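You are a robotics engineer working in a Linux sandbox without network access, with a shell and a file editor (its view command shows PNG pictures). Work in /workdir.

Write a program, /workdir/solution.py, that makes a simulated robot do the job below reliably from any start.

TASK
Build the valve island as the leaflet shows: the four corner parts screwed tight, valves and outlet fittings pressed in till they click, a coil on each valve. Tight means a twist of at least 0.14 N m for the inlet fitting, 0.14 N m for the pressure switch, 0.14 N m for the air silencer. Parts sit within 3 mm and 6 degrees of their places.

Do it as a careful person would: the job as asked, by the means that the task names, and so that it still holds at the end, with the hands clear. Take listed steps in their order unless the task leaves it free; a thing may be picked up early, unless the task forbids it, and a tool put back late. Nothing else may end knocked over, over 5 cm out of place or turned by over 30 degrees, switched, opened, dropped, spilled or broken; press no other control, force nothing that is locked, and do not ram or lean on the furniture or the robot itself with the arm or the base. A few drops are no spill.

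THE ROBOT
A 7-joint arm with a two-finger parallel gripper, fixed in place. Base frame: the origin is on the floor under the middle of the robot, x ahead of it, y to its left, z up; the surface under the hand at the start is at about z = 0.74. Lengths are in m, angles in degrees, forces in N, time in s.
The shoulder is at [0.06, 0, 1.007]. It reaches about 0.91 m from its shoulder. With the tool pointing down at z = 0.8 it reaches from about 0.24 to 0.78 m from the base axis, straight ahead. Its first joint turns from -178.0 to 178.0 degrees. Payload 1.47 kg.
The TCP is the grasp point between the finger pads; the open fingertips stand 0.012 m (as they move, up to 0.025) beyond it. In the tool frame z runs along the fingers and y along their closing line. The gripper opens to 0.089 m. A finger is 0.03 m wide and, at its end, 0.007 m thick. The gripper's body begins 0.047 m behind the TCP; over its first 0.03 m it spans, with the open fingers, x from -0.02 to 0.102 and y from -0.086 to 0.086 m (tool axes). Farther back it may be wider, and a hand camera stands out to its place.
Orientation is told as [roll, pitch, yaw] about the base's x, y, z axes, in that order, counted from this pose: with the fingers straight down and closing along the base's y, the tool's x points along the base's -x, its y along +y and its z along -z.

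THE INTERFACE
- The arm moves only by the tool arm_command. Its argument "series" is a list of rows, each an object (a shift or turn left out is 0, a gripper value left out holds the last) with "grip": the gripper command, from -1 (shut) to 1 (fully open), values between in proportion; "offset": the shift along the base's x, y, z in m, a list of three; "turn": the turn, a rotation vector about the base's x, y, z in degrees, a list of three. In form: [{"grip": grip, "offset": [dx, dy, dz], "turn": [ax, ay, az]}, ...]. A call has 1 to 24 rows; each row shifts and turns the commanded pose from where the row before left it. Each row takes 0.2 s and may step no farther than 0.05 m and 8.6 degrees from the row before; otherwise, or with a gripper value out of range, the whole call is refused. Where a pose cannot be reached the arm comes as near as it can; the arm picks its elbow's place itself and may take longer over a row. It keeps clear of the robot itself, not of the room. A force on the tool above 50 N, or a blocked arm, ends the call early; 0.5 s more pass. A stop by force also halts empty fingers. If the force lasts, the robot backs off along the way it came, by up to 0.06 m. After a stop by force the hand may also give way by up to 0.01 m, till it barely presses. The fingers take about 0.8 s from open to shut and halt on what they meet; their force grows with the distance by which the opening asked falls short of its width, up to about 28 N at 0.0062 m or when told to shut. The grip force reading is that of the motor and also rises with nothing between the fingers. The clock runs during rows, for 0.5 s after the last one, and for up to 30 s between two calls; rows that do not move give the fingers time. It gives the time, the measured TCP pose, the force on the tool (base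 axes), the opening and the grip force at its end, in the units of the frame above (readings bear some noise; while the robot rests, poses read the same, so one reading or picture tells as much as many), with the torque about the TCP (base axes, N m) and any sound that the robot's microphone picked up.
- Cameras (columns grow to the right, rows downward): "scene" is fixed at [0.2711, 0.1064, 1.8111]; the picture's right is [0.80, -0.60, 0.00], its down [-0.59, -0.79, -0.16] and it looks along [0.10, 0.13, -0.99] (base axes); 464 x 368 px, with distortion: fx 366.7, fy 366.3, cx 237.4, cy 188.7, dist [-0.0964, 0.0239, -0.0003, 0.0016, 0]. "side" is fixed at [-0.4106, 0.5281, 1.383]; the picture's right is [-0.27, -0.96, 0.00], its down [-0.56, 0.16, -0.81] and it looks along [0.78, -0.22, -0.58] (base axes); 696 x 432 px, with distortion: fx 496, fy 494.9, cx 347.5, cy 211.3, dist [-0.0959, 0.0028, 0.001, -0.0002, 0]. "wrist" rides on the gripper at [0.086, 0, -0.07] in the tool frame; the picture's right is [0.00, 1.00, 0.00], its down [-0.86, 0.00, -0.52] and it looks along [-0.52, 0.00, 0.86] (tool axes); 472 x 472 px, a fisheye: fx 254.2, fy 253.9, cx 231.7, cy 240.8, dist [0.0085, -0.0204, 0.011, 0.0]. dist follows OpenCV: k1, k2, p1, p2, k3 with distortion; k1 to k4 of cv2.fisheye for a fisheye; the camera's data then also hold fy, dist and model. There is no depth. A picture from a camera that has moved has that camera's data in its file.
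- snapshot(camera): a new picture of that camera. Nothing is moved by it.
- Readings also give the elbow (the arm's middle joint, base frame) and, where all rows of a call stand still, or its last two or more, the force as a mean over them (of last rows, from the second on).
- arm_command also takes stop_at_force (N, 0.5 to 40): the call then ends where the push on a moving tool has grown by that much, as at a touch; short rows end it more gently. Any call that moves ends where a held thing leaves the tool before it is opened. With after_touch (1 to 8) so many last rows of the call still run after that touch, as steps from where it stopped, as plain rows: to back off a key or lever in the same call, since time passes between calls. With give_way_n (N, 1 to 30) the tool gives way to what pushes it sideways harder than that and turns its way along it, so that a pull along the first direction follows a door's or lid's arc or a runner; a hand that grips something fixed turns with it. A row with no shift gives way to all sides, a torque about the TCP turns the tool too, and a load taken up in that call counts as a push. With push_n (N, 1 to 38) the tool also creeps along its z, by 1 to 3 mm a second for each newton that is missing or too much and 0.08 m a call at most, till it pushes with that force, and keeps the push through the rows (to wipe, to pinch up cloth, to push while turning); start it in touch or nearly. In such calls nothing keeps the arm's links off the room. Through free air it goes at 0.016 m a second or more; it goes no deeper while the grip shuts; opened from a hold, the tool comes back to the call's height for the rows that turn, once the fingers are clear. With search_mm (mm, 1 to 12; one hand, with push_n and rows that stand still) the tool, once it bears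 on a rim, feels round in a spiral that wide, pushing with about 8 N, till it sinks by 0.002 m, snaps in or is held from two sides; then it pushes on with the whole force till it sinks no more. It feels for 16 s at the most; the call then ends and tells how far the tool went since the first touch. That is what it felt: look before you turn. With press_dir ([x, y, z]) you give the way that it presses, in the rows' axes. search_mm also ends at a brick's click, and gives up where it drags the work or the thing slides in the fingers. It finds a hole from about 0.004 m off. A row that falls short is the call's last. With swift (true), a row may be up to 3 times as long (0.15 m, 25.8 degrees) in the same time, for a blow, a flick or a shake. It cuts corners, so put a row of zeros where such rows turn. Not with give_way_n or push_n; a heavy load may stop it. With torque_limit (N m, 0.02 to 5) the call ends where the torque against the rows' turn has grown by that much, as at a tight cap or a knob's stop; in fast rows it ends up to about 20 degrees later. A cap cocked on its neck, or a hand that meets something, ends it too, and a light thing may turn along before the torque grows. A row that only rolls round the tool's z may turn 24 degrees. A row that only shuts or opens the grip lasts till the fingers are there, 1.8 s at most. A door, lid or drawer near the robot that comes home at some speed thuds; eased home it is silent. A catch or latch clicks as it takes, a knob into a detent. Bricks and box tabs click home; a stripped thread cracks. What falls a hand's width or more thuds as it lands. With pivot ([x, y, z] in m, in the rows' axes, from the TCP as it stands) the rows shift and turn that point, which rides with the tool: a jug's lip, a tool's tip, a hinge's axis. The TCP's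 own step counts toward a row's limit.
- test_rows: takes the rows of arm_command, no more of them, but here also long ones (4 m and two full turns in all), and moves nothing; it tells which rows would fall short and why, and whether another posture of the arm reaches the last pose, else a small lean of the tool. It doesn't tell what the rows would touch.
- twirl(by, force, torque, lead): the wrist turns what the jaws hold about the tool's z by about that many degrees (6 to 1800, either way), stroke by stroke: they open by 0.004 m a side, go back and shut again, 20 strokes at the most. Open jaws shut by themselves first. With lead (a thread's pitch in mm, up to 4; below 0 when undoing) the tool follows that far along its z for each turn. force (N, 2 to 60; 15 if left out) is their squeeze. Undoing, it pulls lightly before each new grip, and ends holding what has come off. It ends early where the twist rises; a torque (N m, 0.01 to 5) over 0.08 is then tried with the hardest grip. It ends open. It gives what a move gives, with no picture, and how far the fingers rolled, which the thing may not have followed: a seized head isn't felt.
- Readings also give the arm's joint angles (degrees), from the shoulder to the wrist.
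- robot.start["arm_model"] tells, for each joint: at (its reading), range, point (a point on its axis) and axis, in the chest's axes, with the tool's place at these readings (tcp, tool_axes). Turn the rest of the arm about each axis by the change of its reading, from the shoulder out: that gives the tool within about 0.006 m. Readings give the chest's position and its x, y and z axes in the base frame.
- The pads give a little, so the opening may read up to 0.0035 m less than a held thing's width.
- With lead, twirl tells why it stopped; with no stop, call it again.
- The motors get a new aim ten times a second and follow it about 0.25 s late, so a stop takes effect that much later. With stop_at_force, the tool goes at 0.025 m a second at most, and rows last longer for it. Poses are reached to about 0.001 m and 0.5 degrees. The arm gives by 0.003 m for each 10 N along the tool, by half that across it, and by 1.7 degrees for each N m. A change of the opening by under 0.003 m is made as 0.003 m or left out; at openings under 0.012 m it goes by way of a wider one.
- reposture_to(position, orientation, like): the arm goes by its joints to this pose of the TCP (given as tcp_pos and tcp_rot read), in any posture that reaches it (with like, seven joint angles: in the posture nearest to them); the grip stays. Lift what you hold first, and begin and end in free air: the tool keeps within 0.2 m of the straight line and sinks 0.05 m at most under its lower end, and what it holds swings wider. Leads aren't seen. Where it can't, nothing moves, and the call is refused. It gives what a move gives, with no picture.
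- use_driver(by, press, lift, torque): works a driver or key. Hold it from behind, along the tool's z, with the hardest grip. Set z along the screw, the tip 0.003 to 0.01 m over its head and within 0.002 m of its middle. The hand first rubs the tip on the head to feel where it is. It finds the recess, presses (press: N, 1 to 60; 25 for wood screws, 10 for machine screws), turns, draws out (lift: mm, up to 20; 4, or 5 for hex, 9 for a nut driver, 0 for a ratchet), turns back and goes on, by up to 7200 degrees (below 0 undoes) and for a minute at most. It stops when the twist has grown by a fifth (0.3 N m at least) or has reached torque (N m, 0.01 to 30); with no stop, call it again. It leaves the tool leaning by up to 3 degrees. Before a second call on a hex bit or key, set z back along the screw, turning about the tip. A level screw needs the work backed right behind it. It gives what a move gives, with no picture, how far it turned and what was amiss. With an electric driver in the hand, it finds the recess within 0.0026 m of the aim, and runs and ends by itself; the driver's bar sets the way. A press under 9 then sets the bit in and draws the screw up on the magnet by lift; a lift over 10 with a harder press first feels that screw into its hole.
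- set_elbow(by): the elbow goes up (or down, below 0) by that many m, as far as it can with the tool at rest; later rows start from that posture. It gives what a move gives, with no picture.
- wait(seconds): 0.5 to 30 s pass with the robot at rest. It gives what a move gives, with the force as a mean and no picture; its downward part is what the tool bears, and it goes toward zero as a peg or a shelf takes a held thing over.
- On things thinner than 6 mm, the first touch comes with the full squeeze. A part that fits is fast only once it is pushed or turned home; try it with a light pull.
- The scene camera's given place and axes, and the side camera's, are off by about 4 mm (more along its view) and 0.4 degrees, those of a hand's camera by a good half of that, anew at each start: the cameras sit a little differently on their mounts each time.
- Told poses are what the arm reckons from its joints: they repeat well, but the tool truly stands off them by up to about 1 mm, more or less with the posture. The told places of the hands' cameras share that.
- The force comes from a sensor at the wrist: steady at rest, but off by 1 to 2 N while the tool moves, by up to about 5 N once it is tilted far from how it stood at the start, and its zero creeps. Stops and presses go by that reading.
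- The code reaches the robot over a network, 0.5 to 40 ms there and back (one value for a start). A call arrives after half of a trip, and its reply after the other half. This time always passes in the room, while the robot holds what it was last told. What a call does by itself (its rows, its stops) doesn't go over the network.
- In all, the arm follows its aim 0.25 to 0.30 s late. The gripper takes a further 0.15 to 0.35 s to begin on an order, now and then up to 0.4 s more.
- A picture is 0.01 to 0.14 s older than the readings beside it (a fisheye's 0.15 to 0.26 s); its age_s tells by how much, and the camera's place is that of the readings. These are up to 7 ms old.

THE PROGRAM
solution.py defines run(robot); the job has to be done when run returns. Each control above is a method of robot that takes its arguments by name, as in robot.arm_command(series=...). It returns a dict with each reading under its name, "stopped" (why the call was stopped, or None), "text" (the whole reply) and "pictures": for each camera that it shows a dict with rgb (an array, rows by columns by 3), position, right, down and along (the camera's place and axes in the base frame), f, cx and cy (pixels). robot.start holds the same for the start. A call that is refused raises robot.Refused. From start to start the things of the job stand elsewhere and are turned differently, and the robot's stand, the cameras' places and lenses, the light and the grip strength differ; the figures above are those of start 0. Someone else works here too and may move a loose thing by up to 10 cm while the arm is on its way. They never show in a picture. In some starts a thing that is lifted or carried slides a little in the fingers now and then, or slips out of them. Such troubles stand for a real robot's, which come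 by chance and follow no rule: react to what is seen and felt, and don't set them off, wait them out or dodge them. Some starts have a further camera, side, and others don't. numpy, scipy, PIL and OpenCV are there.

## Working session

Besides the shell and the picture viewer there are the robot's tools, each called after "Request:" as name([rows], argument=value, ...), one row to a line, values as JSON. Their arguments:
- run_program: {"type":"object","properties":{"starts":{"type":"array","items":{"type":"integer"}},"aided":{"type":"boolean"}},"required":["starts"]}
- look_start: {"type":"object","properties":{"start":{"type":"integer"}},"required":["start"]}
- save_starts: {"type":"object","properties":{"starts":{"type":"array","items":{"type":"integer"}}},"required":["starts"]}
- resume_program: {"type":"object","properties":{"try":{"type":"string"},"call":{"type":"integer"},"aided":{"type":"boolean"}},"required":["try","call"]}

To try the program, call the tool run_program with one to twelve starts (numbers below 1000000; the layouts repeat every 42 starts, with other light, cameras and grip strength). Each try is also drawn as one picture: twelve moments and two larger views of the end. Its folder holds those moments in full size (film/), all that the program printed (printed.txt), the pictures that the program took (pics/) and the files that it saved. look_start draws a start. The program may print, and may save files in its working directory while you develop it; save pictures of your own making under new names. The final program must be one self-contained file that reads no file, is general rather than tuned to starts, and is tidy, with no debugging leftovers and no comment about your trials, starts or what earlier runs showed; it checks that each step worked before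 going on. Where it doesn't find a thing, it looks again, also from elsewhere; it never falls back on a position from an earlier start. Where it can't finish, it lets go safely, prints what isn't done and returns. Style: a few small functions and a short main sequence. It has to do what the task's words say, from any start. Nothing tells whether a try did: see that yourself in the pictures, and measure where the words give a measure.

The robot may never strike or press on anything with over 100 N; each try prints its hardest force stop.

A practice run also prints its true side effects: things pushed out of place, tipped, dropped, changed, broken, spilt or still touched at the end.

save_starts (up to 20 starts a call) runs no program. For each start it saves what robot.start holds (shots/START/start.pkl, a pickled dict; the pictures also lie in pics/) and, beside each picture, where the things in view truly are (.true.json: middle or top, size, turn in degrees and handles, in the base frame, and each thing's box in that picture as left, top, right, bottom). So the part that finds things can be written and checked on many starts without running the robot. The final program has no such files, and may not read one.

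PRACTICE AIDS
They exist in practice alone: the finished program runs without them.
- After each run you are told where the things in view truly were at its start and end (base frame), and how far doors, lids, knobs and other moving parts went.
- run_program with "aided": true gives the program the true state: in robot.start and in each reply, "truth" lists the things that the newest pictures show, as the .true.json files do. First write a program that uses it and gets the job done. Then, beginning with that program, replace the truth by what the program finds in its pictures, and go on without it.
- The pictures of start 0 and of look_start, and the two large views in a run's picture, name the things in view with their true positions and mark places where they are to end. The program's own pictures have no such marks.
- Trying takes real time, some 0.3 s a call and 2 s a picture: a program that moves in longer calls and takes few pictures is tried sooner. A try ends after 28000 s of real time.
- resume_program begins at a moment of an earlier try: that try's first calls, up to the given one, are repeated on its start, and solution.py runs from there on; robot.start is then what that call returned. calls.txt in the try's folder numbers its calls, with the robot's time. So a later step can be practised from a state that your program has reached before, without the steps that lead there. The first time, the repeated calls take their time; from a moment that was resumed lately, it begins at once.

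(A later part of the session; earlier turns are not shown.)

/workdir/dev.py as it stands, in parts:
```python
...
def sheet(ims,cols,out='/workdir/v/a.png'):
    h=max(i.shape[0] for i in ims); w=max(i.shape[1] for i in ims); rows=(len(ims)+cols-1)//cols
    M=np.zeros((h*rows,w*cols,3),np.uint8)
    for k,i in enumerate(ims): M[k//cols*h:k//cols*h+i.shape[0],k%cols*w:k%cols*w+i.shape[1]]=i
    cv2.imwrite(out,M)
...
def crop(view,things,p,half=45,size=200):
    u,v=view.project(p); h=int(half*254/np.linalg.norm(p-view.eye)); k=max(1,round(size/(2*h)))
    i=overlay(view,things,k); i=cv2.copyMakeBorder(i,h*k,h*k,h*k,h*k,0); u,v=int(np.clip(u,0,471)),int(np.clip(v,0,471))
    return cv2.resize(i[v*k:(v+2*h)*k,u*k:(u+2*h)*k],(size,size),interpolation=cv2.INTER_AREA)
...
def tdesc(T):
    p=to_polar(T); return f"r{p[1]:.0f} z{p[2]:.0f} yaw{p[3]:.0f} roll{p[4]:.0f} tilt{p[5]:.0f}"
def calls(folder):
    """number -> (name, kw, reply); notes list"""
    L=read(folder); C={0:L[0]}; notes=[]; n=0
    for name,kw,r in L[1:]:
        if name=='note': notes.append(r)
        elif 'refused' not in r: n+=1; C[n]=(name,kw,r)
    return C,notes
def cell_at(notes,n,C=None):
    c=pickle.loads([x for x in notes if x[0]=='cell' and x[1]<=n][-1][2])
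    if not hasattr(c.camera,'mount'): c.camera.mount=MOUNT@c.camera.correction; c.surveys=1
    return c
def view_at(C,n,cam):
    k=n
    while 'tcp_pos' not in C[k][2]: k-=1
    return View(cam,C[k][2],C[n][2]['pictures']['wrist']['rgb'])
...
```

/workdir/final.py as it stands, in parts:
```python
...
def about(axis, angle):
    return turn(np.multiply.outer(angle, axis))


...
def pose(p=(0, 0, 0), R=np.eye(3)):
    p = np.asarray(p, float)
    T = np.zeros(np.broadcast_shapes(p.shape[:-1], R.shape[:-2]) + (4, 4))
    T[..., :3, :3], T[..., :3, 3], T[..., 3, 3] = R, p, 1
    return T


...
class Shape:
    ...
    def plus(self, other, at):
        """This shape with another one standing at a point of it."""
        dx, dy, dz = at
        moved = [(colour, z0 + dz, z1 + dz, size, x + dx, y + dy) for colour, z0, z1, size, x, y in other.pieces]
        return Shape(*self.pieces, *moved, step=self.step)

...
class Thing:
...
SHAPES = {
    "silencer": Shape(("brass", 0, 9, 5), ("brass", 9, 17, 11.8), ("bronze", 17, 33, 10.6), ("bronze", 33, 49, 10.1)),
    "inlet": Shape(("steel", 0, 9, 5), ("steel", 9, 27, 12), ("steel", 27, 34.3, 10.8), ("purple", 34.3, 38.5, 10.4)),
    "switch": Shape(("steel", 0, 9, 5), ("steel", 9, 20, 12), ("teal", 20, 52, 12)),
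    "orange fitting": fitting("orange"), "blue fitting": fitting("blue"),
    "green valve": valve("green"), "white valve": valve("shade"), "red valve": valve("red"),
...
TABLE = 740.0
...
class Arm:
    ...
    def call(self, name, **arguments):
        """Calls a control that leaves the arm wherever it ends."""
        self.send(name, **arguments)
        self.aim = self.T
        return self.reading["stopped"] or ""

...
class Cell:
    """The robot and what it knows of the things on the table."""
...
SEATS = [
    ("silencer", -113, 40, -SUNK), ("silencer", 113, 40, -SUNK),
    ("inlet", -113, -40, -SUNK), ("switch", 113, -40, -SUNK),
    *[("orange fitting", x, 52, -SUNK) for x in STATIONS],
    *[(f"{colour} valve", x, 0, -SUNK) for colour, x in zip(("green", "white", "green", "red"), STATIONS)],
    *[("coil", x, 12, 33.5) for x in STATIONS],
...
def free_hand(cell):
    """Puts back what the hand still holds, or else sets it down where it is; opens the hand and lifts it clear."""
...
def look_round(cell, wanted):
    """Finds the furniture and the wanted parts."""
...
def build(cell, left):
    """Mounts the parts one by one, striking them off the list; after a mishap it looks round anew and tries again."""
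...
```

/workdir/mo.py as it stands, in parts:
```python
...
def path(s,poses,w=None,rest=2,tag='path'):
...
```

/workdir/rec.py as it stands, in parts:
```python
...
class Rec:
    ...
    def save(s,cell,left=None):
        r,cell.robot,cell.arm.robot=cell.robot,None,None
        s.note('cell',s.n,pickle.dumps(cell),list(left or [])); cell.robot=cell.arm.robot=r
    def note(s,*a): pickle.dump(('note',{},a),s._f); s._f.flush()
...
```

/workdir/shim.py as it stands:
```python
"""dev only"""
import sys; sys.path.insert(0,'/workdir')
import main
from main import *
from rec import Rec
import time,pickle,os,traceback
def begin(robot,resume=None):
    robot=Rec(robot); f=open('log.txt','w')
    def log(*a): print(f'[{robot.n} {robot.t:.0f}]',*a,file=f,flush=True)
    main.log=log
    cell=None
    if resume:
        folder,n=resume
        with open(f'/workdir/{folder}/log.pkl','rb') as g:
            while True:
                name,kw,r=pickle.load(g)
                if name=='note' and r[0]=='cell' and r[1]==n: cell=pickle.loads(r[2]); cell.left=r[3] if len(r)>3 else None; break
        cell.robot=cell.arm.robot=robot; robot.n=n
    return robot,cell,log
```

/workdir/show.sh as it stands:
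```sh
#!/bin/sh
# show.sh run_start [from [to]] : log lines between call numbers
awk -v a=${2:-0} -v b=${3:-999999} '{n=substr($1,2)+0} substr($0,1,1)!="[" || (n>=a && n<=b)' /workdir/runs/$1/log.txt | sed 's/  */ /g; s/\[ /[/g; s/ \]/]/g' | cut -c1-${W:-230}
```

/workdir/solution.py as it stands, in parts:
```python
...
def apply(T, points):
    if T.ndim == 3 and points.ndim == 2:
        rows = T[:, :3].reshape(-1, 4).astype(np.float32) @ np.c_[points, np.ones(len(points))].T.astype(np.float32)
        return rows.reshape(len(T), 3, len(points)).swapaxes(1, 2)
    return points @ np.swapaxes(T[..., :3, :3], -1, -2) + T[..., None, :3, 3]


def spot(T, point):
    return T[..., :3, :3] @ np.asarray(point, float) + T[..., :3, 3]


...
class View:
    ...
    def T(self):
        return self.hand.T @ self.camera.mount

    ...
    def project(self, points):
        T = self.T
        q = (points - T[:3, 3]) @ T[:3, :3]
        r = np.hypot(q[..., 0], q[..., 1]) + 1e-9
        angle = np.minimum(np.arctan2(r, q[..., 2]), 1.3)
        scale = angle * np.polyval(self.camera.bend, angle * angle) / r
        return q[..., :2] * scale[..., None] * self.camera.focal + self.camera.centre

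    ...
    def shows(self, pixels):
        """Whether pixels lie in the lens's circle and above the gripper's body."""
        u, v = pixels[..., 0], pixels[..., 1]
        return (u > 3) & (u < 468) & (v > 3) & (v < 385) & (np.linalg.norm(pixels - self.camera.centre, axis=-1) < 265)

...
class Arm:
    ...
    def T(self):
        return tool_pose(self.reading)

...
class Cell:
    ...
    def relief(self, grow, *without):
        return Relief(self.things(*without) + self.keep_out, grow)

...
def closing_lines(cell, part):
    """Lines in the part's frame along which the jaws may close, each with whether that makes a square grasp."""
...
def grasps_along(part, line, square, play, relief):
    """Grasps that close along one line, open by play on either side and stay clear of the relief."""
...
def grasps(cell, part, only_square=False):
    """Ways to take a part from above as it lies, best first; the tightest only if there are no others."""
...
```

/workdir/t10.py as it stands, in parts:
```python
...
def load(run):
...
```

```bash
cd /workdir && awk '{print $1,$2,substr($4,1,5)}' runs/030_start84059/calls.txt | sed -n '478,540p' | tr '\n' ';'; echo; ls runs/030_start84059/pics | grep png | tr '\n' ' ' | sed 's/_wrist.png//g'
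```

```text
478 1314.4 arm_c;479 1315.6 arm_c;480 1316.6 arm_c;481 1316.7 snaps;482 1318.9 arm_c;483 1324.1 arm_c;484 1324.2 snaps;485 1326.8 arm_c;486 1328.6 arm_c;487 1328.7 snaps;488 1331.0 arm_c;489 1334.8 arm_c;490 1337.4 arm_c;491 1340.0 arm_c;492 1341.8 arm_c;493 1342.8 arm_c;494 1345.6 arm_c;495 1345.6 snaps;496 1351.1 arm_c;497 1353.1 arm_c;498 1353.2 snaps;499 1358.7 arm_c;500 1358.8 snaps;501 1360.7 arm_c;502 1360.7 snaps;503 1362.8 arm_c;504 1362.9 snaps;505 1364.8 arm_c;506 1364.8 snaps;507 1373.4 arm_c;508 1373.4 snaps;509 1375.6 arm_c;510 1375.7 snaps;511 1378.0 arm_c;512 1378.1 snaps;513 1380.0 arm_c;514 1380.1 snaps;515 1382.0 arm_c;516 1382.0 snaps;517 1384.0 arm_c;518 1384.1 snaps;519 1386.2 arm_c;520 1386.3 snaps;521 1388.7 arm_c;522 1388.7 snaps;523 1417.5 arm_c;524 1421.8 arm_c;525 1421.8 snaps;526 1426.7 arm_c;527 1428.0 set_e;528 1429.2 arm_c;529 1429.2 snaps;530 1431.1 arm_c;531 1431.2 snaps;532 1433.2 arm_c;533 1433.2 snaps;534 1435.1 arm_c;535 1435.2 snaps;536 1443.1 arm_c;537 1443.2 snaps;538 1445.3 arm_c;539 1445.3 snaps;540 1447.7 arm_c;
000_scene.png 000_side.png 000 002_scene.png 007 009 012 014 016 019 021 024 027 029 031 034 036 041 043 046 051 053 059 063 067 078 081 083 090 092 094 096 099 101 103 105 108 110 112 114 116 119 121 126 131 140 142 147 152 155 165 167 170 175 179 190 192 197 201 204 212 214 216 221 227 230 232 236 238 240 244 246 248 250 252 254 256 259 261 266 269 272 280 282 284 289 292 295 304 306 308 313 316 319 327 329 332 337 340 343 351 353 355 361 364 371 373 378 381 389 391 396 400 403 411 413 415 421 427 429 431 433 435 437 439 441 443 445 447 449 451 454 456 461 464 467 475 478 480 485 494 496 501 506 514 516 521 524 527 535 538 540 543 545 547 549 551 553 555 557 559 561 563 566 570 572 575 577 579 581 583 585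 587 591 593 595 598 600 602 604 606 609 611 613 615 617 621 623 625 628 630 632 634 636 638 640 642 644 646 651 653 655 658 662 664 666 668 670 672 674 676 678 682 684 686 690 692 694 696 698 700 702 704 706 708 712 714 716 719 721 723 725 727 729 731 734 736 738 742 744 746 
```

```bash
cd /workdir && cp final.py sol_030.py && cat > sol_scratch.py <<'EOF'
import sys; sys.path.insert(0,'/workdir')
from shim import *
import json,types
def run(robot):
    start,done,count,at=json.load(open('/workdir/resume.json'))
    robot,_,log=begin(robot,None); t0=time.time()
    cell=Cell(types.SimpleNamespace(start=pickle.load(open(f'/workdir/shots/{start}/start.pkl','rb'))))
    cell.robot=cell.arm.robot=robot; robot.note('start0',robot.start.keys().__repr__())
    cell.arm.call('wait',seconds=0.5)
    shape=SHAPES['manifold']
    for kind,*p in SEATS[:done]: shape=shape.plus(SHAPES[kind],p)
    cell.manifold=Thing('manifold',pose([at[0],at[1],TABLE+27],about(Z,at[2])),shape)
    left=SEATS[done:]
    look_round(cell,[k for k,*_ in left]); robot.save(cell,left)
    if count:
        build(cell,left[:count]); free_hand(cell)
    print('t',robot.t,'real',round(time.time()-t0),'cpu',round(time.process_time()))
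EOF
cp sol_scratch.py solution.py; echo '[84059,10,0,[440,-85,-25]]' > resume.json
```

```text
(no output)
```

Request:
resume_program(try="030_start84059", call=495)

```text
start 84059: the program ran to its end; ended at 1413 s after 40 calls; force stops 0; side effects: none; picture: runs/032_start84059/film.png
truly, at the start (base frame, m): valve manifold middle [0.44, -0.084, 0.753], turned -25.0 degrees; solenoid coil middle [0.44, 0.233, 0.767], turned -176.0 degrees; solenoid coil middle [0.359, 0.153, 0.767], turned 71.0 degrees; solenoid coil middle [0.324, 0.325, 0.767], turned -38.0 degrees; solenoid coil middle [0.508, 0.058, 0.751], turned -102.0 degrees; air valve middle [0.502, 0.31, 0.781], turned -90.0 degrees; outlet fitting middle [0.291, -0.297, 0.747], turned 36.0 degrees; outlet fitting middle [0.464, -0.229, 0.747], turned -82.0 degrees; air valve middle [0.436, 0.053, 0.751], turned -28.0 degrees; outlet fitting middle [0.357, -0.35, 0.761], turned -90.0 degrees; outlet fitting middle [0.417, -0.35, 0.761], turned -90.0 degrees; air valve middle [0.502, 0.25, 0.781], turned -90.0 degrees; outlet fitting middle [0.357, -0.41, 0.761], turned -90.0 degrees; outlet fitting middle [0.417, -0.41, 0.761], turned -90.0 degrees; air valve middle [0.502, 0.13, 0.781], turned -90.0 degrees; outlet fitting middle [0.291, -0.482, 0.747], turned -138.0 degrees
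truly, at the end (base frame, m): valve manifold middle [0.44, -0.085, 0.753], turned -25.0 degrees; solenoid coil middle [0.44, 0.233, 0.767], turned -176.0 degrees; solenoid coil middle [0.359, 0.153, 0.767], turned 71.0 degrees; solenoid coil middle [0.324, 0.325, 0.767], turned -38.0 degrees; solenoid coil middle [0.508, 0.058, 0.751], turned -102.0 degrees; air valve middle [0.383, -0.058, 0.793], turned -25.0 degrees; outlet fitting middle [0.291, -0.297, 0.747], turned 36.0 degrees; outlet fitting middle [0.519, -0.064, 0.773], turned 38.0 degrees; air valve middle [0.421, -0.076, 0.793], turned -25.0 degrees; outlet fitting middle [0.357, -0.35, 0.761], turned -90.0 degrees; outlet fitting middle [0.405, -0.011, 0.773], turned 167.0 degrees; air valve middle [0.603, 0.136, 0.761], turned 180.0 degrees; outlet fitting middle [0.357, -0.41, 0.761], turned -90.0 degrees; outlet fitting middle [0.443, -0.029, 0.773], turned 132.0 degrees; air valve middle [0.501, 0.13, 0.781], turned -89.0 degrees; outlet fitting middle [0.291, -0.482, 0.747], turned -138.0 degrees
t 1412.7 real 90 cpu 51
```

```bash
cd /workdir && cp sol_030.py solution.py; W=300 ./show.sh 032_start84059; cat > t29.py <<'EOF'
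from dev import *
C,N=calls('runs/032_start84059'); c=cell_at(N,999)
p=[x for x in c.parts if x.kind=='green valve'][0]
print(p.T.round(2),p.middle,p.quality,p.info); print('leaflet',c.leaflet.T.round(2)); print('tray',c.trays[0].T.round(1))
print('in leaflet frame',spot(np.linalg.inv(c.keep_out[2].T),p.middle), apply(np.linalg.inv(c.keep_out[2].T),apply(p.T,p.shape.hull)).max(0))
V=[view_at(C,n,c.camera) for n in C if C[n][0]=='snapshot' and 'wrist' in C[n][2]['pictures']]
V=sorted([v for v in V if v.shows(v.project(p.middle))],key=lambda v:np.linalg.norm(v.eye-p.middle))[:4]
sheet([crop(v,[p],p.middle,90,420) for v in V[:3]],3)
o=grasps(c,p); print(len(o),[ (round(g.cost,2),g.square,tdesc(p.T@g.T)) for g in o[:5]])
for line,sq in closing_lines(c,p):
    print((p.T[:3,:3]@line).round(2),sq,[len(grasps_along(p,line,sq,play,c.relief(g,p))) for play,g in ((6,3),(3,1),(2,0))])
EOF
python3 t29.py
```

```text
[6 1353] options [(1.54, [439.0, -85.0]), (1.32, [438.0, -87.0]), (0.58, [401.0, -68.0])]
[20 1384] calibrated 0.89
[26 1398] elbow 13 -10.3 [-0.9 0.3 0.3]
[38 1412] elbow 14 -24.2 [0.6 0.6 -0.1]
[40 1413] survey 10 of 10 coil [509, 59, 751] 0.00 q0.69 e0.86; blue fitting [291, -298, 747] -0.00 q0.63 e0.88; blue fitting [294, -481, 747] 0.00 q0.51 e0.84; green valve [602, 130, 771] -0.00 q0.83 e0.22
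[[-0.0000e+00 -1.0000e+00  4.0000e-02  6.0176e+02]
 [-0.0000e+00  4.0000e-02  1.0000e+00  1.0421e+02]
 [-1.0000e+00  0.0000e+00 -0.0000e+00  7.7100e+02]
 [ 0.0000e+00  0.0000e+00  0.0000e+00  1.0000e+00]] [602.46849926 130.48490305 770.99500636] 0.8298087657689318 (0.22084889919797646, 0.17162609114993674)
leaflet [[-1.0000e-02  5.0000e-01 -8.7000e-01  6.2273e+02]
 [-1.0000e+00 -0.0000e+00  0.0000e+00 -2.6360e+01]
 [ 0.0000e+00  8.7000e-01  5.0000e-01  7.4400e+02]
 [ 0.0000e+00  0.0000e+00  0.0000e+00  1.0000e+00]]
tray [[  0.    1.    0.  447.2]
 [ -1.    0.    0.  220. ]
 [  0.    0.    1.  756. ]
 [  0.    0.    0.    1. ]]
in leaflet frame [-156.73881793  -21.05435201   30.99500636] [-129.86844443    6.82748445   41.9981203 ]
0 []
[-1.    0.04  0.  ] True [0, 0, 0]
[ 0. -1.  0.] False [0, 0, 0]
[-0.98 -0.22  0.  ] False [0, 0, 0]
[-0.89 -0.47 -0.  ] False [0, 0, 0]
[-0.73 -0.68  0.  ] False [0, 0, 0]
[-0.53 -0.85 -0.  ] False [0, 0, 0]
[-0.3  -0.95  0.  ] False [0, 0, 0]
[-0.04 -1.   -0.  ] False [0, 0, 0]
[ 0.22 -0.98 -0.  ] False [0, 0, 0]
[ 0.47 -0.89 -0.  ] False [0, 0, 0]
[ 0.68 -0.73  0.  ] False [0, 0, 0]
[ 0.85 -0.53  0.  ] False [0, 0, 0]
[ 0.95 -0.3  -0.  ] False [0, 0, 0]
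```

View /workdir/v/a.png

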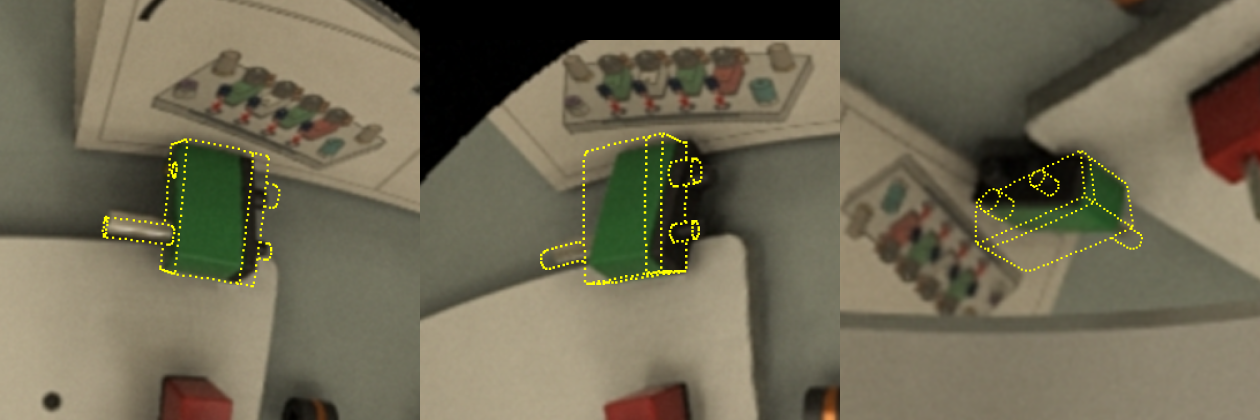

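```bash
cd /workdir && ls && wc -l src/*.py && cmp solution.py sol_030.py && cat t29.py && cat sol_scratch.py
```

```text
__pycache__
build.sh
cal.py
crop.py
dev.py
e1.py
ed.py
final.py
geo.py
lst.py
main.py
mkdev.sh
mkfinal.sh
mo.py
mont.py
pics
pp.sh
rec.py
resume.json
runs
shim.py
shots
show.sh
sol_026.py
sol_030.py
sol_dev.py
sol_scratch.py
solution.py
src
src_017
src_024
src_025b
st.py
start0
t1.py
t10.py
t11.py
t12.py
t13.py
t14.py
t15.py
t16.py
t17.py
t18.py
t19.py
t2.py
t20.py
t21.py
t22.py
t23.py
t24.py
t25.py
t26.py
t27.py
t28.py
t29.py
t3.py
t4.py
t5.py
t6.py
t7.py
t8.py
t9.py
tidy1.py
tri.py
v
  285 src/a_geo.py
  261 src/b_view.py
  258 src/c_find.py
  205 src/d_arm.py
  164 src/e_world.py
  224 src/f_plan.py
  363 src/g_job.py
 1760 total
from dev import *
C,N=calls('runs/032_start84059'); c=cell_at(N,999)
p=[x for x in c.parts if x.kind=='green valve'][0]
print(p.T.round(2),p.middle,p.quality,p.info); print('leaflet',c.leaflet.T.round(2)); print('tray',c.trays[0].T.round(1))
print('in leaflet frame',spot(np.linalg.inv(c.keep_out[2].T),p.middle), apply(np.linalg.inv(c.keep_out[2].T),apply(p.T,p.shape.hull)).max(0))
V=[view_at(C,n,c.camera) for n in C if C[n][0]=='snapshot' and 'wrist' in C[n][2]['pictures']]
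V=sorted([v for v in V if v.shows(v.project(p.middle))],key=lambda v:np.linalg.norm(v.eye-p.middle))[:4]
sheet([crop(v,[p],p.middle,90,420) for v in V[:3]],3)
o=grasps(c,p); print(len(o),[ (round(g.cost,2),g.square,tdesc(p.T@g.T)) for g in o[:5]])
for line,sq in closing_lines(c,p):
    print((p.T[:3,:3]@line).round(2),sq,[len(grasps_along(p,line,sq,play,c.relief(g,p))) for play,g in ((6,3),(3,1),(2,0))])
import sys; sys.path.insert(0,'/workdir')
from shim import *
import json,types
def run(robot):
    start,done,count,at=json.load(open('/workdir/resume.json'))
    robot,_,log=begin(robot,None); t0=time.time()
    cell=Cell(types.SimpleNamespace(start=pickle.load(open(f'/workdir/shots/{start}/start.pkl','rb'))))
    cell.robot=cell.arm.robot=robot; robot.note('start0',robot.start.keys().__repr__())
    cell.arm.call('wait',seconds=0.5)
    shape=SHAPES['manifold']
    for kind,*p in SEATS[:done]: shape=shape.plus(SHAPES[kind],p)
    cell.manifold=Thing('manifold',pose([at[0],at[1],TABLE+27],about(Z,at[2])),shape)
    left=SEATS[done:]
    look_round(cell,[k for k,*_ in left]); robot.save(cell,left)
    if count:
        build(cell,left[:count]); free_hand(cell)
    print('t',robot.t,'real',round(time.time()-t0),'cpu',round(time.process_time()))
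```

```bash
cd /workdir && cat src/a_geo.py src/b_view.py
```

```text
"""Builds the valve island. Lengths are in mm, angles in degrees, poses are 4 x 4 matrices in the base frame.

The wrist camera finds the manifold, the trays and the loose parts by fitting simple solid models to their colours and
edges. The parts are then mounted in the leaflet's order. Each is looked at from close by, stood up on a tray if it has
fallen over, led into its seat by feel, screwed or pressed home and checked in a picture. After any mishap the hand
puts down what it holds, and the robot looks round anew.
"""
from collections import namedtuple
from contextlib import suppress
from functools import cached_property, lru_cache
from itertools import product

import cv2
import numpy as np
from scipy.ndimage import map_coordinates
from scipy.spatial.transform import Rotation
from scipy.stats import siegelslopes

def log(*a): pass  #DEV

# ---------------------------------------------------------------- geometry

X, Y, Z = np.eye(3)
FINGERS_DOWN = np.diag([-1.0, 1.0, -1.0])


def unit(v):
    return v / (np.linalg.norm(v, axis=-1, keepdims=True) + 1e-12)


def turn(vector):
    """Rotation matrices from rotation vectors in degrees."""
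    vector = np.asarray(vector, float)
    flat = Rotation.from_rotvec(vector.reshape(-1, 3), degrees=True).as_matrix()
    return flat.reshape(vector.shape + (3,))


def about(axis, angle):
    return turn(np.multiply.outer(angle, axis))


def swing(a, b):
    """The shortest rotation that takes direction a to direction b."""
    axis = np.cross(a, b) + 1e-9 * np.cross(a, [0.6, 0.8, 0])
    angle = np.degrees(np.arccos(np.clip(np.sum(a * b, -1, keepdims=True), -1, 1)))
    return turn(axis / (np.linalg.norm(axis, axis=-1, keepdims=True) + 1e-30) * angle)


def pose(p=(0, 0, 0), R=np.eye(3)):
    p = np.asarray(p, float)
    T = np.zeros(np.broadcast_shapes(p.shape[:-1], R.shape[:-2]) + (4, 4))
    T[..., :3, :3], T[..., :3, 3], T[..., 3, 3] = R, p, 1
    return T


def twist_between(a, b):
    """The rotation vectors that take the turn of poses a to that of poses b."""
    return Rotation.from_matrix(b[..., :3, :3] @ np.swapaxes(a[..., :3, :3], -1, -2)).as_rotvec(degrees=True)


def apply(T, points):
    if T.ndim == 3 and points.ndim == 2:
        rows = T[:, :3].reshape(-1, 4).astype(np.float32) @ np.c_[points, np.ones(len(points))].T.astype(np.float32)
        return rows.reshape(len(T), 3, len(points)).swapaxes(1, 2)
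    return points @ np.swapaxes(T[..., :3, :3], -1, -2) + T[..., None, :3, 3]


def spot(T, point):
    return T[..., :3, :3] @ np.asarray(point, float) + T[..., :3, 3]


def grid(*axes):
    return np.stack(np.meshgrid(*axes, indexing="ij"), -1).reshape(-1, len(axes)).astype(float)


def spread(half, step):
    """Evenly spaced values that fill the range from -half to half."""
    n = max(1, round(2 * half / step))
    return ((np.arange(n) + 0.5) / n * 2 - 1) * half


def directions(n):
    z, angle = spread(1, 2 / n), np.arange(n) * 2.39996
    return np.c_[np.sqrt(1 - z * z) * np.cos(angle), np.sqrt(1 - z * z) * np.sin(angle), z]


# ---------------------------------------------------------------- shapes

# Colours as fractions of a tray's white, then how widely their brightness and their hue vary.
COLOURS = {
    "table": (0.55, 0.585, 0.575, 0.26, 0.025),
    "white": (0.92, 0.92, 0.92, 0.18, 0.025),
    "plate": (0.85, 0.85, 0.88, 0.25, 0.03),
    "steel": (0.68, 0.67, 0.64, 0.5, 0.04),
    "shade": (0.54, 0.53, 0.5, 0.2, 0.03),
    "black": (0.25, 0.25, 0.25, 0.4, 0.05),
    "orange": (0.9, 0.48, 0.25, 0.25, 0.07),
    "blue": (0.26, 0.39, 0.7, 0.3, 0.07),
    "green": (0.27, 0.5, 0.3, 0.3, 0.06),
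    "red": (0.72, 0.26, 0.24, 0.3, 0.06),
    "teal": (0.21, 0.5, 0.53, 0.3, 0.06),
    "purple": (0.48, 0.35, 0.63, 0.3, 0.05),
    "yellow": (0.93, 0.79, 0.28, 0.2, 0.08),
    "brass": (0.55, 0.42, 0.15, 0.35, 0.07),
    "bronze": (0.59, 0.49, 0.38, 0.35, 0.04),
    "copper": (0.56, 0.35, 0.19, 0.4, 0.07),
    "hand": (0.08, 0.08, 0.08, 0.4, 0.1),
}
NAMES = list(COLOURS)
NEUTRAL = _, WHITE, PLATE, STEEL, SHADE = list(range(5))
BLACK, HAND = NAMES.index("black"), NAMES.index("hand")
PALETTE, SHADING = np.hsplit(np.array(list(COLOURS.values())), [3])
SIGHTS = directions(300)


class Shape:
    """Rods and blocks along z. A piece is (colour, z0, z1, radius or half sides[, x, y])."""

    def __init__(self, *pieces, step=2.0):
        self.pieces = pieces = [(*piece, 0, 0)[:6] for piece in pieces]
        self.step = step
        self.colour = np.array([NAMES.index(p[0]) for p in pieces])
        self.round = np.array([np.isscalar(p[3]) for p in pieces])
        self.centre = np.array([(x, y, (z0 + z1) / 2) for _, z0, z1, _, x, y in pieces], float)
        self.half = np.array([(*np.broadcast_to(size, 2), (z1 - z0) / 2) for _, z0, z1, size, _, _ in pieces], float)

    def __getstate__(self): return {k: v for k, v in self.__dict__.items() if k not in ("skin", "hull")}  #DEV
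    def plus(self, other, at):
        """This shape with another one standing at a point of it."""
        dx, dy, dz = at
        moved = [(colour, z0 + dz, z1 + dz, size, x + dx, y + dy) for colour, z0, z1, size, x, y in other.pieces]
        return Shape(*self.pieces, *moved, step=self.step)

    @cached_property
    def middle(self):
        volumes = self.half.prod(1)
        return volumes @ self.centre / volumes.sum()

    def rim(self, k, step):
        """Points and outward normals round the cross-section of a piece."""
        a, b, _ = self.half[k]
        if self.round[k]:
            normals = about(Z, spread(180, min(24, np.degrees(step / a)))) @ X
            return a * normals, normals
        ends, sides = grid(spread(a, step), [-b, b], [0]), grid([-a, a], spread(b, step), [0])
        return np.vstack([ends, sides]), np.vstack([np.sign(ends) * Y, np.sign(sides) * X])

    @cached_property
    def hull(self):
        """Points all over the outside, for collision checks."""
        found = []
        for k, (centre, (a, b, c)) in enumerate(zip(self.centre, self.half)):
            step = max(self.step, min(a, b, c) / 1.5)
            rim, heights = self.rim(k, step)[0], np.linspace(-c, c, int(2 * c / step) + 2)
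            if not self.round[k]:
                rim = np.vstack([rim, grid([-a, a], [-b, b], [0])])
            found += [centre + rim + z * Z for z in heights] + [centre + rim / 2 + z * Z for z in (-c, c)]
        return np.vstack(found)

    @cached_property
    def skin(self):
        """For each of the SIGHTS: evenly spread points that show from there, their colours and the area of each."""
        middle, thing = (self.hull.min(0) + self.hull.max(0)) / 2, Thing("", np.eye(4), self)
        radius, n = np.linalg.norm(self.hull - middle, axis=1).max(), np.arange(1500)
        disc = radius * np.sqrt(n / len(n))[:, None] * np.c_[np.cos(2.39996 * n), np.sin(2.39996 * n), 0 * n]
        points, colours, areas = [], [], []
        for sight in SIGHTS:
            eye = middle + 250 * sight
            rays = middle + disc @ swing(Z, sight).T - eye
            depth, piece, colour = cast([thing], eye, rays)
            hits = np.flatnonzero(piece >= 0)
            chosen = hits[np.argsort(colour[hits], kind="stable")][np.linspace(0, len(hits) - 1, 120).astype(int)]
            points.append(eye + rays[chosen] * depth[chosen, None])
            colours.append(colour[chosen])
            areas.append(np.pi * radius ** 2 * len(hits) / len(n) / len(chosen))
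        return np.array(points), np.array(colours), np.array(areas)

    def lit(self, T, points, colour):
        """The colours of points on the shape at pose T: a white block is in shade except where it faces up."""
        if SHADE not in self.colour:
            return colour
        block = (self.colour == SHADE).argmax()
        normals = np.trunc((points - self.centre[block]) / self.half[block] * 1.001)
        return np.where((colour == SHADE) & (np.sum(normals * T[..., None, 2, :3], -1) > 0.5), WHITE, colour)

    def edges(self, eye):
        """Points, tangents and piece numbers of all lines that may show as edges from the eye."""
        found = []
        for k, (centre, (a, b, c)) in enumerate(zip(self.centre, self.half)):
            points, normals = self.rim(k, self.step)
            found += [(centre + points + z * Z, np.cross(Z, normals), k) for z in ([c] if c < 0.5 else [-c, c])]
            if c >= 1:
                ray = eye - centre
                grazing = np.arccos(min(1, a / (np.hypot(*ray[:2]) + 1e-9)))
                angle = np.arctan2(ray[1], ray[0]) + np.array([-grazing, grazing])
                contour = a * np.c_[np.cos(angle), np.sin(angle), [0, 0]]
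                corners = contour if self.round[k] else grid([-a, a], [-b, b], [0])
                points = (corners[:, None] + np.outer(spread(c, self.step), Z)).reshape(-1, 3)
                found.append((centre + points, 0 * points + Z, k))
        return (np.vstack([f[0] for f in found]), np.vstack([f[1] for f in found]),
                np.concatenate([np.full(len(f[0]), f[2]) for f in found]))


class Thing:
    def __init__(self, kind, T, shape=None):
        self.kind, self.T, self.shape = kind, T, shape or SHAPES[kind]
        self.family = kind.split(" ")[-1]

    @property
    def middle(self):
        return spot(self.T, self.shape.middle)

    def is_near(self, points, distance):
        return any(np.linalg.norm(self.middle - point) < distance for point in points)


def cast(things, eye, rays):
    """Follows rays to the first piece they meet: gives distance (in ray lengths), piece number and colour."""
    R = np.concatenate([np.repeat(t.T[None, :3, :3], len(t.shape.half), 0) for t in things])
    centre = np.concatenate([apply(t.T, t.shape.centre) for t in things]) - eye
    half, rod, colour = (np.concatenate([getattr(t.shape, name) for t in things])
                         for name in ("half", "round", "colour"))
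    middle = unit(rays.mean(0))
    cone = np.arccos(np.clip(unit(rays) @ middle, -1, 1)).max()
    size = np.linalg.norm(half, axis=1) / np.linalg.norm(centre, axis=1)
    aside = np.arccos(np.clip(unit(centre) @ middle, -1, 1))
    near = np.union1d(np.flatnonzero((aside < cone + np.arcsin(np.minimum(size, 1))) | (size > 1)), [0])
    o, d, half = -(centre[near, None] @ R[near]), rays @ R[near] + 1e-9, half[near, None]
    enter, leave = -o / d - np.abs(half / d), -o / d + np.abs(half / d)
    a, b = d[..., 0] ** 2 + d[..., 1] ** 2, o[..., 0] * d[..., 0] + o[..., 1] * d[..., 1]
    square = b * b - a * (o[..., 0] ** 2 + o[..., 1] ** 2 - half[..., 0] ** 2)
    root = np.sign(square) * np.sqrt(np.abs(square))
    enter = np.maximum(enter[..., 2], np.where(rod[near, None], (-b - root) / a, enter[..., :2].max(-1)))
    leave = np.minimum(leave[..., 2], np.where(rod[near, None], (-b + root) / a, leave[..., :2].min(-1)))
    depth = np.where((enter < leave) & (enter > 0), enter, np.inf)
    first, depth = near[depth.argmin(0)], depth.min(0)
    return depth, np.where(depth < np.inf, first, -1), np.where(depth < np.inf, colour[first], 0)


def fitting(colour):
    return Shape(("steel", 0, 9, 5), ("steel", 9, 14, 7), (colour, 14, 29.3, 7))


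def valve(colour):
    return Shape(("black", 0, 9, 3.5, 0, 12), ("black", 0, 9, 5, 0, -12), ("black", 9, 15.5, (11, 27)),
                 (colour, 15.5, 42.5, (11, 27)), ("steel", 42.5, 69, 4, 0, 12), ("yellow", 42.5, 43.4, 3, 0, -15),
                 step=2.5)


STATIONS = (-63, -21, 21, 63)
RINGS = [(colour, x, y) for colour, y in (("orange", 52), ("blue", -52)) for x in STATIONS]
SHAPES = {
    "silencer": Shape(("brass", 0, 9, 5), ("brass", 9, 17, 11.8), ("bronze", 17, 33, 10.6), ("bronze", 33, 49, 10.1)),
    "inlet": Shape(("steel", 0, 9, 5), ("steel", 9, 27, 12), ("steel", 27, 34.3, 10.8), ("purple", 34.3, 38.5, 10.4)),
    "switch": Shape(("steel", 0, 9, 5), ("steel", 9, 20, 12), ("teal", 20, 52, 12)),
    "orange fitting": fitting("orange"), "blue fitting": fitting("blue"),
    "green valve": valve("green"), "white valve": valve("shade"), "red valve": valve("red"),
    "coil": Shape(("black", 0, 8.7, 11.2), ("copper", 8.7, 13.3, 11.2), ("black", 13.3, 22, 11.2)),
    "manifold": Shape(("plate", -27, 0, (135, 68)), *[(colour, 0, 0.02, 9.6, x, y) for colour, x, y in RINGS],
                      *[("plate", 0, 0.04, 7.8, x, y) for _, x, y in RINGS], step=8),
    "tray": Shape(("white", -16, 0, (130, 140)), step=10),
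    "leaflet": Shape(("white", -3, 0, (210, 148.5), 0, 148.5), step=10),
}
TABLE = 740.0
RESTING = {"manifold": pose([0, 0, TABLE + 27]), "tray": pose([0, 0, TABLE + 16]),
           "leaflet": pose([0, 0, TABLE + 4], about(X, 60))}


def fingertip(width):
    """How far the fingertips stand beyond the TCP."""
    return np.sqrt(55.0 ** 2 - (width / 2 - 8.9) ** 2) - 30


@lru_cache(None)
def hand(width, whole=True):
    """The fingers in tool axes; the whole hand also has the gripper's body and the camera."""
    tip, inner = fingertip(width), width / 2
    finger = [(tip - 40, tip, 15.3, 0, 7), (tip - 40, tip - 11, 9, 7, 13), (tip - 47, tip - 34, 16, 0, 22),
              (tip - 57, tip - 47, 18, -4, 38), (-70, tip - 57, 18, -inner, min(53, 88 - inner))]
    fingers = [("hand", z0, z1, (half, (y1 - y0) / 2), 0, side * (inner + (y0 + y1) / 2))
               for z0, z1, half, y0, y1 in finger for side in (-1, 1)]
    body = [("hand", -100, -47, (31, 55), 5, 0), ("hand", -150, -100, (42, 57)), ("hand", -250, -150, 52),
            ("hand", -120, -73, (19, 25), -43, 0), ("hand", -125, -75, (22, 10), 52, 0),
            ("hand", -90, -46, (21, 20), 86, 0)]
    return Shape(*fingers, *(body if whole else []), step=3)


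# ---------------------------------------------------------------- pictures


def tool_pose(reading):
    R = Rotation.from_euler("xyz", reading["tcp_rot"], degrees=True).as_matrix() @ FINGERS_DOWN
    return pose(np.array(reading["tcp_pos"]) * 1000, R)


class Camera:
    """The wrist camera: its lens, its pose on the hand and its white balance."""

    def __init__(self, reading):
        data = reading["pictures"]["wrist"]
        self.focal, self.centre = np.array([data["f"], data["fy"]]), np.array([data["cx"], data["cy"]])
        self.bend, self.white = np.r_[data["dist"][::-1], 1], np.full(3, 180.0)
        told = pose(np.array(data["position"]) * 1000, np.array([data["right"], data["down"], data["along"]]).T)
        self.mount = np.linalg.inv(tool_pose(reading)) @ told


class View:
    """One wrist picture with the hand's pose at which it was taken."""

    def __init__(self, camera, reading, rgb):
        self.camera, self.rgb = camera, cv2.GaussianBlur(rgb.astype(np.float32), (0, 0), 0.6)
        self.hand = Thing("hand", tool_pose(reading), hand(round(reading["width"] * 1000), False))
        self.raw = rgb  #DEV

    @property
    def T(self):
        return self.hand.T @ self.camera.mount

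    @property
    def eye(self):
        return self.T[:3, 3]

    def project(self, points):
        T = self.T
        q = (points - T[:3, 3]) @ T[:3, :3]
        r = np.hypot(q[..., 0], q[..., 1]) + 1e-9
        angle = np.minimum(np.arctan2(r, q[..., 2]), 1.3)
        scale = angle * np.polyval(self.camera.bend, angle * angle) / r
        return q[..., :2] * scale[..., None] * self.camera.focal + self.camera.centre

    def rays(self, pixels):
        xy = (pixels - self.camera.centre) / self.camera.focal
        r = np.linalg.norm(xy, axis=-1, keepdims=True)
        angle = r / np.polyval(self.camera.bend, r * r)
        return np.concatenate([unit(xy) * np.sin(angle), np.cos(angle)], -1) @ self.T[:3, :3].T

    def shows(self, pixels):
        """Whether pixels lie in the lens's circle and above the gripper's body."""
        u, v = pixels[..., 0], pixels[..., 1]
        return (u > 3) & (u < 468) & (v > 3) & (v < 385) & (np.linalg.norm(pixels - self.camera.centre, axis=-1) < 265)

    def sample(self, pixels):
        return np.stack([map_coordinates(self.rgb[..., c], [pixels[..., 1], pixels[..., 0]], order=1, mode="nearest")
                         for c in range(3)], -1) / self.camera.white


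def match_edges(thing, view, others, reach, pieces=None):
    """Looks for the thing's edges within reach pixels of where they should show.

    Gives the model points, the pixels found, the edge normals and the weights of the matches."""
    eye = view.eye
    local, tangent, piece = thing.shape.edges(spot(np.linalg.inv(thing.T), eye))
    rays = apply(thing.T, local) - eye
    distance = np.linalg.norm(rays, axis=1)
    aside = unit(np.cross(tangent @ thing.T[:3, :3].T, rays)) * distance[:, None] / 450
    pairs = np.vstack([rays + aside, rays - aside])
    depth, hit, colour = cast([thing, view.hand, *others], eye, pairs)
    met = apply(np.linalg.inv(thing.T), eye + pairs * np.minimum(depth, 9)[:, None])
    colour = thing.shape.lit(thing.T, met, colour)
    depth, hit, colour = (a.reshape(2, -1) for a in (depth, hit, colour))
    pixel = view.project(eye + rays)
    change = PALETTE[colour[0]] - PALETTE[colour[1]]
    tinted = np.isin(colour, NEUTRAL, invert=True).any(0)
    usable = ((hit == piece).any(0) & ((depth.min(0) - 1) * distance > -5) & view.shows(pixel)
              & (np.linalg.norm(change, axis=1) > 0.2) & (colour != HAND).all(0)
              & (tinted | (colour != STEEL).all(0)))
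    if pieces is not None:
        usable &= np.isin(piece, pieces)
    local, pixel, change = local[usable], pixel[usable], change[usable]
    normal = unit(view.project(eye + (rays + aside)[usable]) - pixel)
    steps = np.arange(-np.ceil(reach) - 1, np.ceil(reach) + 1.1, 0.5)
    profile = np.einsum("nsc,nc->ns", view.sample(pixel[:, None] + steps[:, None] * normal[:, None]), unit(change))
    slope, steps = profile[:, 2:] - profile[:, :-2], steps[1:-1]
    left, middle, right = slope[:, :-2], slope[:, 1:-1], slope[:, 2:]
    peaks = np.where((middle >= left) & (middle >= right), np.maximum(middle, 0), 0)
    best = np.arange(len(peaks)), (peaks * np.exp(-(steps[1:-1] / reach) ** 2)).argmax(1)
    vertex = (right - left)[best] / (4 * (2 * middle - left - right)[best] + 1e-9)
    shift = steps[1:-1][best[1]] + np.clip(vertex, -0.25, 0.25)
    weight = np.clip(peaks[best] / np.linalg.norm(change, axis=1) / 0.12, 0, 1) ** 2
    return local, pixel + shift[:, None] * normal, normal, weight


def match_rings(manifold, view, *_):
    """Like match_edges, but coarse and far-reaching: matches the middles of the manifold's rings by their colour."""
    window, found = grid(spread(20, 0.8), spread(20, 0.8), [0]), []
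    for colour, x, y in RINGS:
        pixels = view.project(apply(manifold.T, window + [x, y, 0]))
        red, _, blue = np.log(view.sample(pixels) + 0.05).T
        tint = (red - blue - np.median(red - blue)) * (1 if colour == "orange" else -1)
        tint = (tint - tint.max() / 3).clip(0) + 1e-9
        middle = tint @ window / tint.sum()
        on_ring = tint @ (np.abs(np.linalg.norm(window - middle, axis=1) - 8.7) < 3) / tint.sum()
        pixel = view.project(spot(manifold.T, middle + [x, y, 0]))
        weight = float(on_ring > 0.8 and view.shows(pixels).mean() > 0.8)
        found += [([x, y, 0], pixel, normal, weight) for normal in np.eye(2)]
    return [np.array(column, float) for column in zip(*found)]


def misfit(T, views, matches):
    """Distances in pixels between the model's edges and the matched ones."""
    return np.concatenate([np.sum((view.project(apply(T, local)) - pixel) * normal, 1)
                           for view, (local, pixel, normal, _) in zip(views, matches)])


def nudged(T, step, centre=(0, 0, 0), axes=np.eye(3)):
    """A pose shifted by step[:3] and turned by step[3:] about one of its points."""
    R = turn(step[..., 3:] @ axes.T) @ T[..., :3, :3]
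    return pose(spot(T, centre) + step[..., :3] @ axes.T - R @ np.asarray(centre, float), R)


# How far a fit may shift and turn a thing: a slab on the table, a loose part, a part in the jaws.
SLIDING, TUMBLING, SLIPPING = (20, 20, 0, 0, 0, 10), (4, 4, 3, 8, 8, 10), (0.3, 0.3, 5, 0.2, 3, 0.2)


def fit(thing, views, others, freedom, reaches=(4, 2, 1.5), pieces=None, axes=np.eye(3), camera=None,
        match=match_edges):
    """Moves the thing onto its edges in the views, within the given six spreads; a camera is calibrated with it.

    Gives the share of the expected edges that were found."""
    start, centre, mount = thing.T, thing.shape.middle, camera and camera.mount
    freedom = np.r_[freedom, [3, 3, 3, 0.3, 0.3, 0.3] if camera else []]
    free = np.flatnonzero(freedom)
    values = np.zeros(len(free))

    def errors(values):
        step = np.zeros(12)
        step[free] = values * freedom[free]
        thing.T = nudged(start, step[:6], centre, axes)
        if camera:
            camera.mount = nudged(mount, step[6:])
        return misfit(thing.T, views, matches)

    for reach in reaches:
        matches = [match(thing, view, others, reach, pieces) for view in views]
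        weight = np.concatenate([m[3] for m in matches])
        if len(weight) < 8:
            return 0.0
        for _ in range(4):
            error = errors(values)
            slopes = np.stack([(errors(values + 1e-3 * e) - error) / 1e-3 for e in np.eye(len(free))], 1)
            pull = slopes.T * weight / (1 + (error / (0.3 * reach)) ** 2) ** 2
            values = values - np.linalg.solve(pull @ slopes + np.eye(len(free)), pull @ error + values)
        error = errors(values)
    return float(np.mean(weight * np.exp(-error ** 2)))


def climb(score, poses, spreads, centre=(0, 0, 0), keep=8, rounds=6, tries=30):
    """Improves the best of many poses by ever smaller random steps. Gives poses and scores, best first."""
    values = np.concatenate([score(poses[i:i + 4000]) for i in range(0, len(poses), 4000)])
    best = np.argsort(-values)[:keep]
    poses, random = poses[best], np.random.default_rng(0)
    for k in range(rounds):
        steps = random.normal(size=(tries, 6)) * spreads * 0.7 ** k
        steps[0] = 0
        trials = nudged(poses[:, None], steps, centre)
        values = score(trials.reshape(-1, 4, 4)).reshape(len(poses), tries)
        poses = trials[np.arange(len(poses)), values.argmax(1)]
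    order = np.argsort(-values.max(1))
    return poses[order], values.max(1)[order]


# ---------------------------------------------------------------- finding the manifold, the trays and the leaflet


def outline_score(kind, views, band=7):
    """Scores poses by how much brighter the picture is just inside the thing's top edge than just outside it."""
    shape = SHAPES[kind]
    (a, b, c), centre = shape.half[0], shape.centre[0]
    side = np.repeat([X, Y, -X, -Y], 6, 0)
    rim = centre + c * Z + (side + np.cross(Z, side) * np.tile(spread(1, 1 / 3), 4)[:, None]) * [a, b, 0]
    points = np.vstack([rim - band * side, rim + (band + c) * side])
    pictures = []
    for view in views:
        light = np.log(cv2.GaussianBlur(view.rgb.mean(2), (0, 0), 1.5) + 9)
        pixels = grid(np.arange(0, 472, 4), np.arange(0, 472, 4))[:, ::-1]
        clear = view.shows(pixels) & (cast([view.hand], view.eye, view.rays(pixels))[1] < 0)
        clear = cv2.erode(clear.reshape(118, 118).astype(np.uint8), np.ones((3, 3))).repeat(4, 0).repeat(4, 1)
        pictures.append(np.where(clear, light, np.nan))

    def score(poses):
        total, seen = 0, 0
        for view, light in zip(views, pictures):
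            u, v = np.moveaxis(view.project(apply(poses, points)).round().astype(int).clip(0, 471), -1, 0)
            contrast = (light[v, u][:, :24] - light[v, u][:, 24:]).clip(-0.25, 0.25) * 4
            total, seen = total + np.nan_to_num(contrast), seen + np.isfinite(contrast)
        return (total / (seen + 0.2)).mean(1)
    return score


def flat_poses(kind, frame, xs, ys, yaws):
    x, y, yaw = grid(xs, ys, yaws).T
    return frame @ pose(np.c_[x, y, 0 * x], about(Z, yaw)) @ RESTING[kind]


RING_PIECES = range(1, 17)


def colour_score(shape, view):
    """Scores poses by how well the tops of the shape's coloured rods and blocks show in their colours."""
    chosen = np.flatnonzero(np.isin(shape.colour, [*NEUTRAL, BLACK], invert=True) & (shape.half[:, 2] > 2))
    tops = shape.centre[chosen] + shape.half[chosen] * Z
    maps = np.array([cv2.GaussianBlur(cv2.dilate(cv2.medianBlur(m, 3), np.ones((5, 5))), (0, 0), 3)
                     for m in likeness(view.rgb / view.camera.white)])

    def score(poses):
        u, v = np.moveaxis(view.project(apply(poses, tops)).round().astype(int).clip(0, 471), -1, 0)
        return maps[shape.colour[chosen], v, u].sum(1) / 255 / (len(chosen) + 4)
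    return score


def right_way_round(manifold, view):
    """Whether the rings that should be orange are redder than those that should be blue."""
    circle = about(Z, np.arange(0, 360, 20)) @ X * 8.7
    rings = apply(manifold.T, np.vstack([circle + [x, y, 0] for _, x, y in RINGS]))
    red, _, blue = view.sample(view.project(rings)).T
    orange_side, blue_side = np.log((red + 0.05) / (blue + 0.05)).reshape(2, -1).mean(1)
    return orange_side > blue_side


def find_manifold(view, frame, shape):
    """The manifold somewhere round the frame's origin, a bright slab whose rings and parts fit, and its score."""
    outline, colours = outline_score("manifold", [view]), colour_score(shape, view)

    def looks(poses):
        return outline(poses) + 2 * colours(poses)

    span = np.arange(-192, 193, 12)
    poses = flat_poses("manifold", frame, span, span, np.arange(0, 360, 6))
    tried, found = [], []
    for T in climb(looks, poses, (6, 6, 0, 0, 0, 3), keep=24)[0]:
        if all(np.abs(apply(T, 100 * np.eye(3)) - apply(other, 100 * np.eye(3))).max() > 12 for other in tried):
            thing = Thing("manifold", T, shape)
            fit(thing, [view], [], SLIDING, (6, 3), [0, *range(RING_PIECES.stop, len(shape.half))])
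            edges = fit(thing, [view], [], SLIDING, (3, 2, 1.5), range(1, len(shape.half)))
            tried.append(T)
            found.append((thing, edges * right_way_round(thing, view) * (1 + looks(thing.T[None])[0])))
    log("  options", [(float(round(q, 2)), t.T[:2, 3].round().tolist()) for t, q in sorted(found, key=lambda pair: -pair[1])[:3]])  #DEV
    return max(found, key=lambda pair: pair[1])


def find_slab(kind, views, frame, xs, ys, yaws, others):
    poses, _ = climb(outline_score(kind, views), flat_poses(kind, frame, xs, ys, yaws), (6, 6, 0, 0, 0, 2))
    thing = Thing(kind, poses[0])
    if fit(thing, views, others, SLIDING, (6, 3, 2)) < 0.2:
        raise Trouble(f"a {kind} was not found")
    return thing
```

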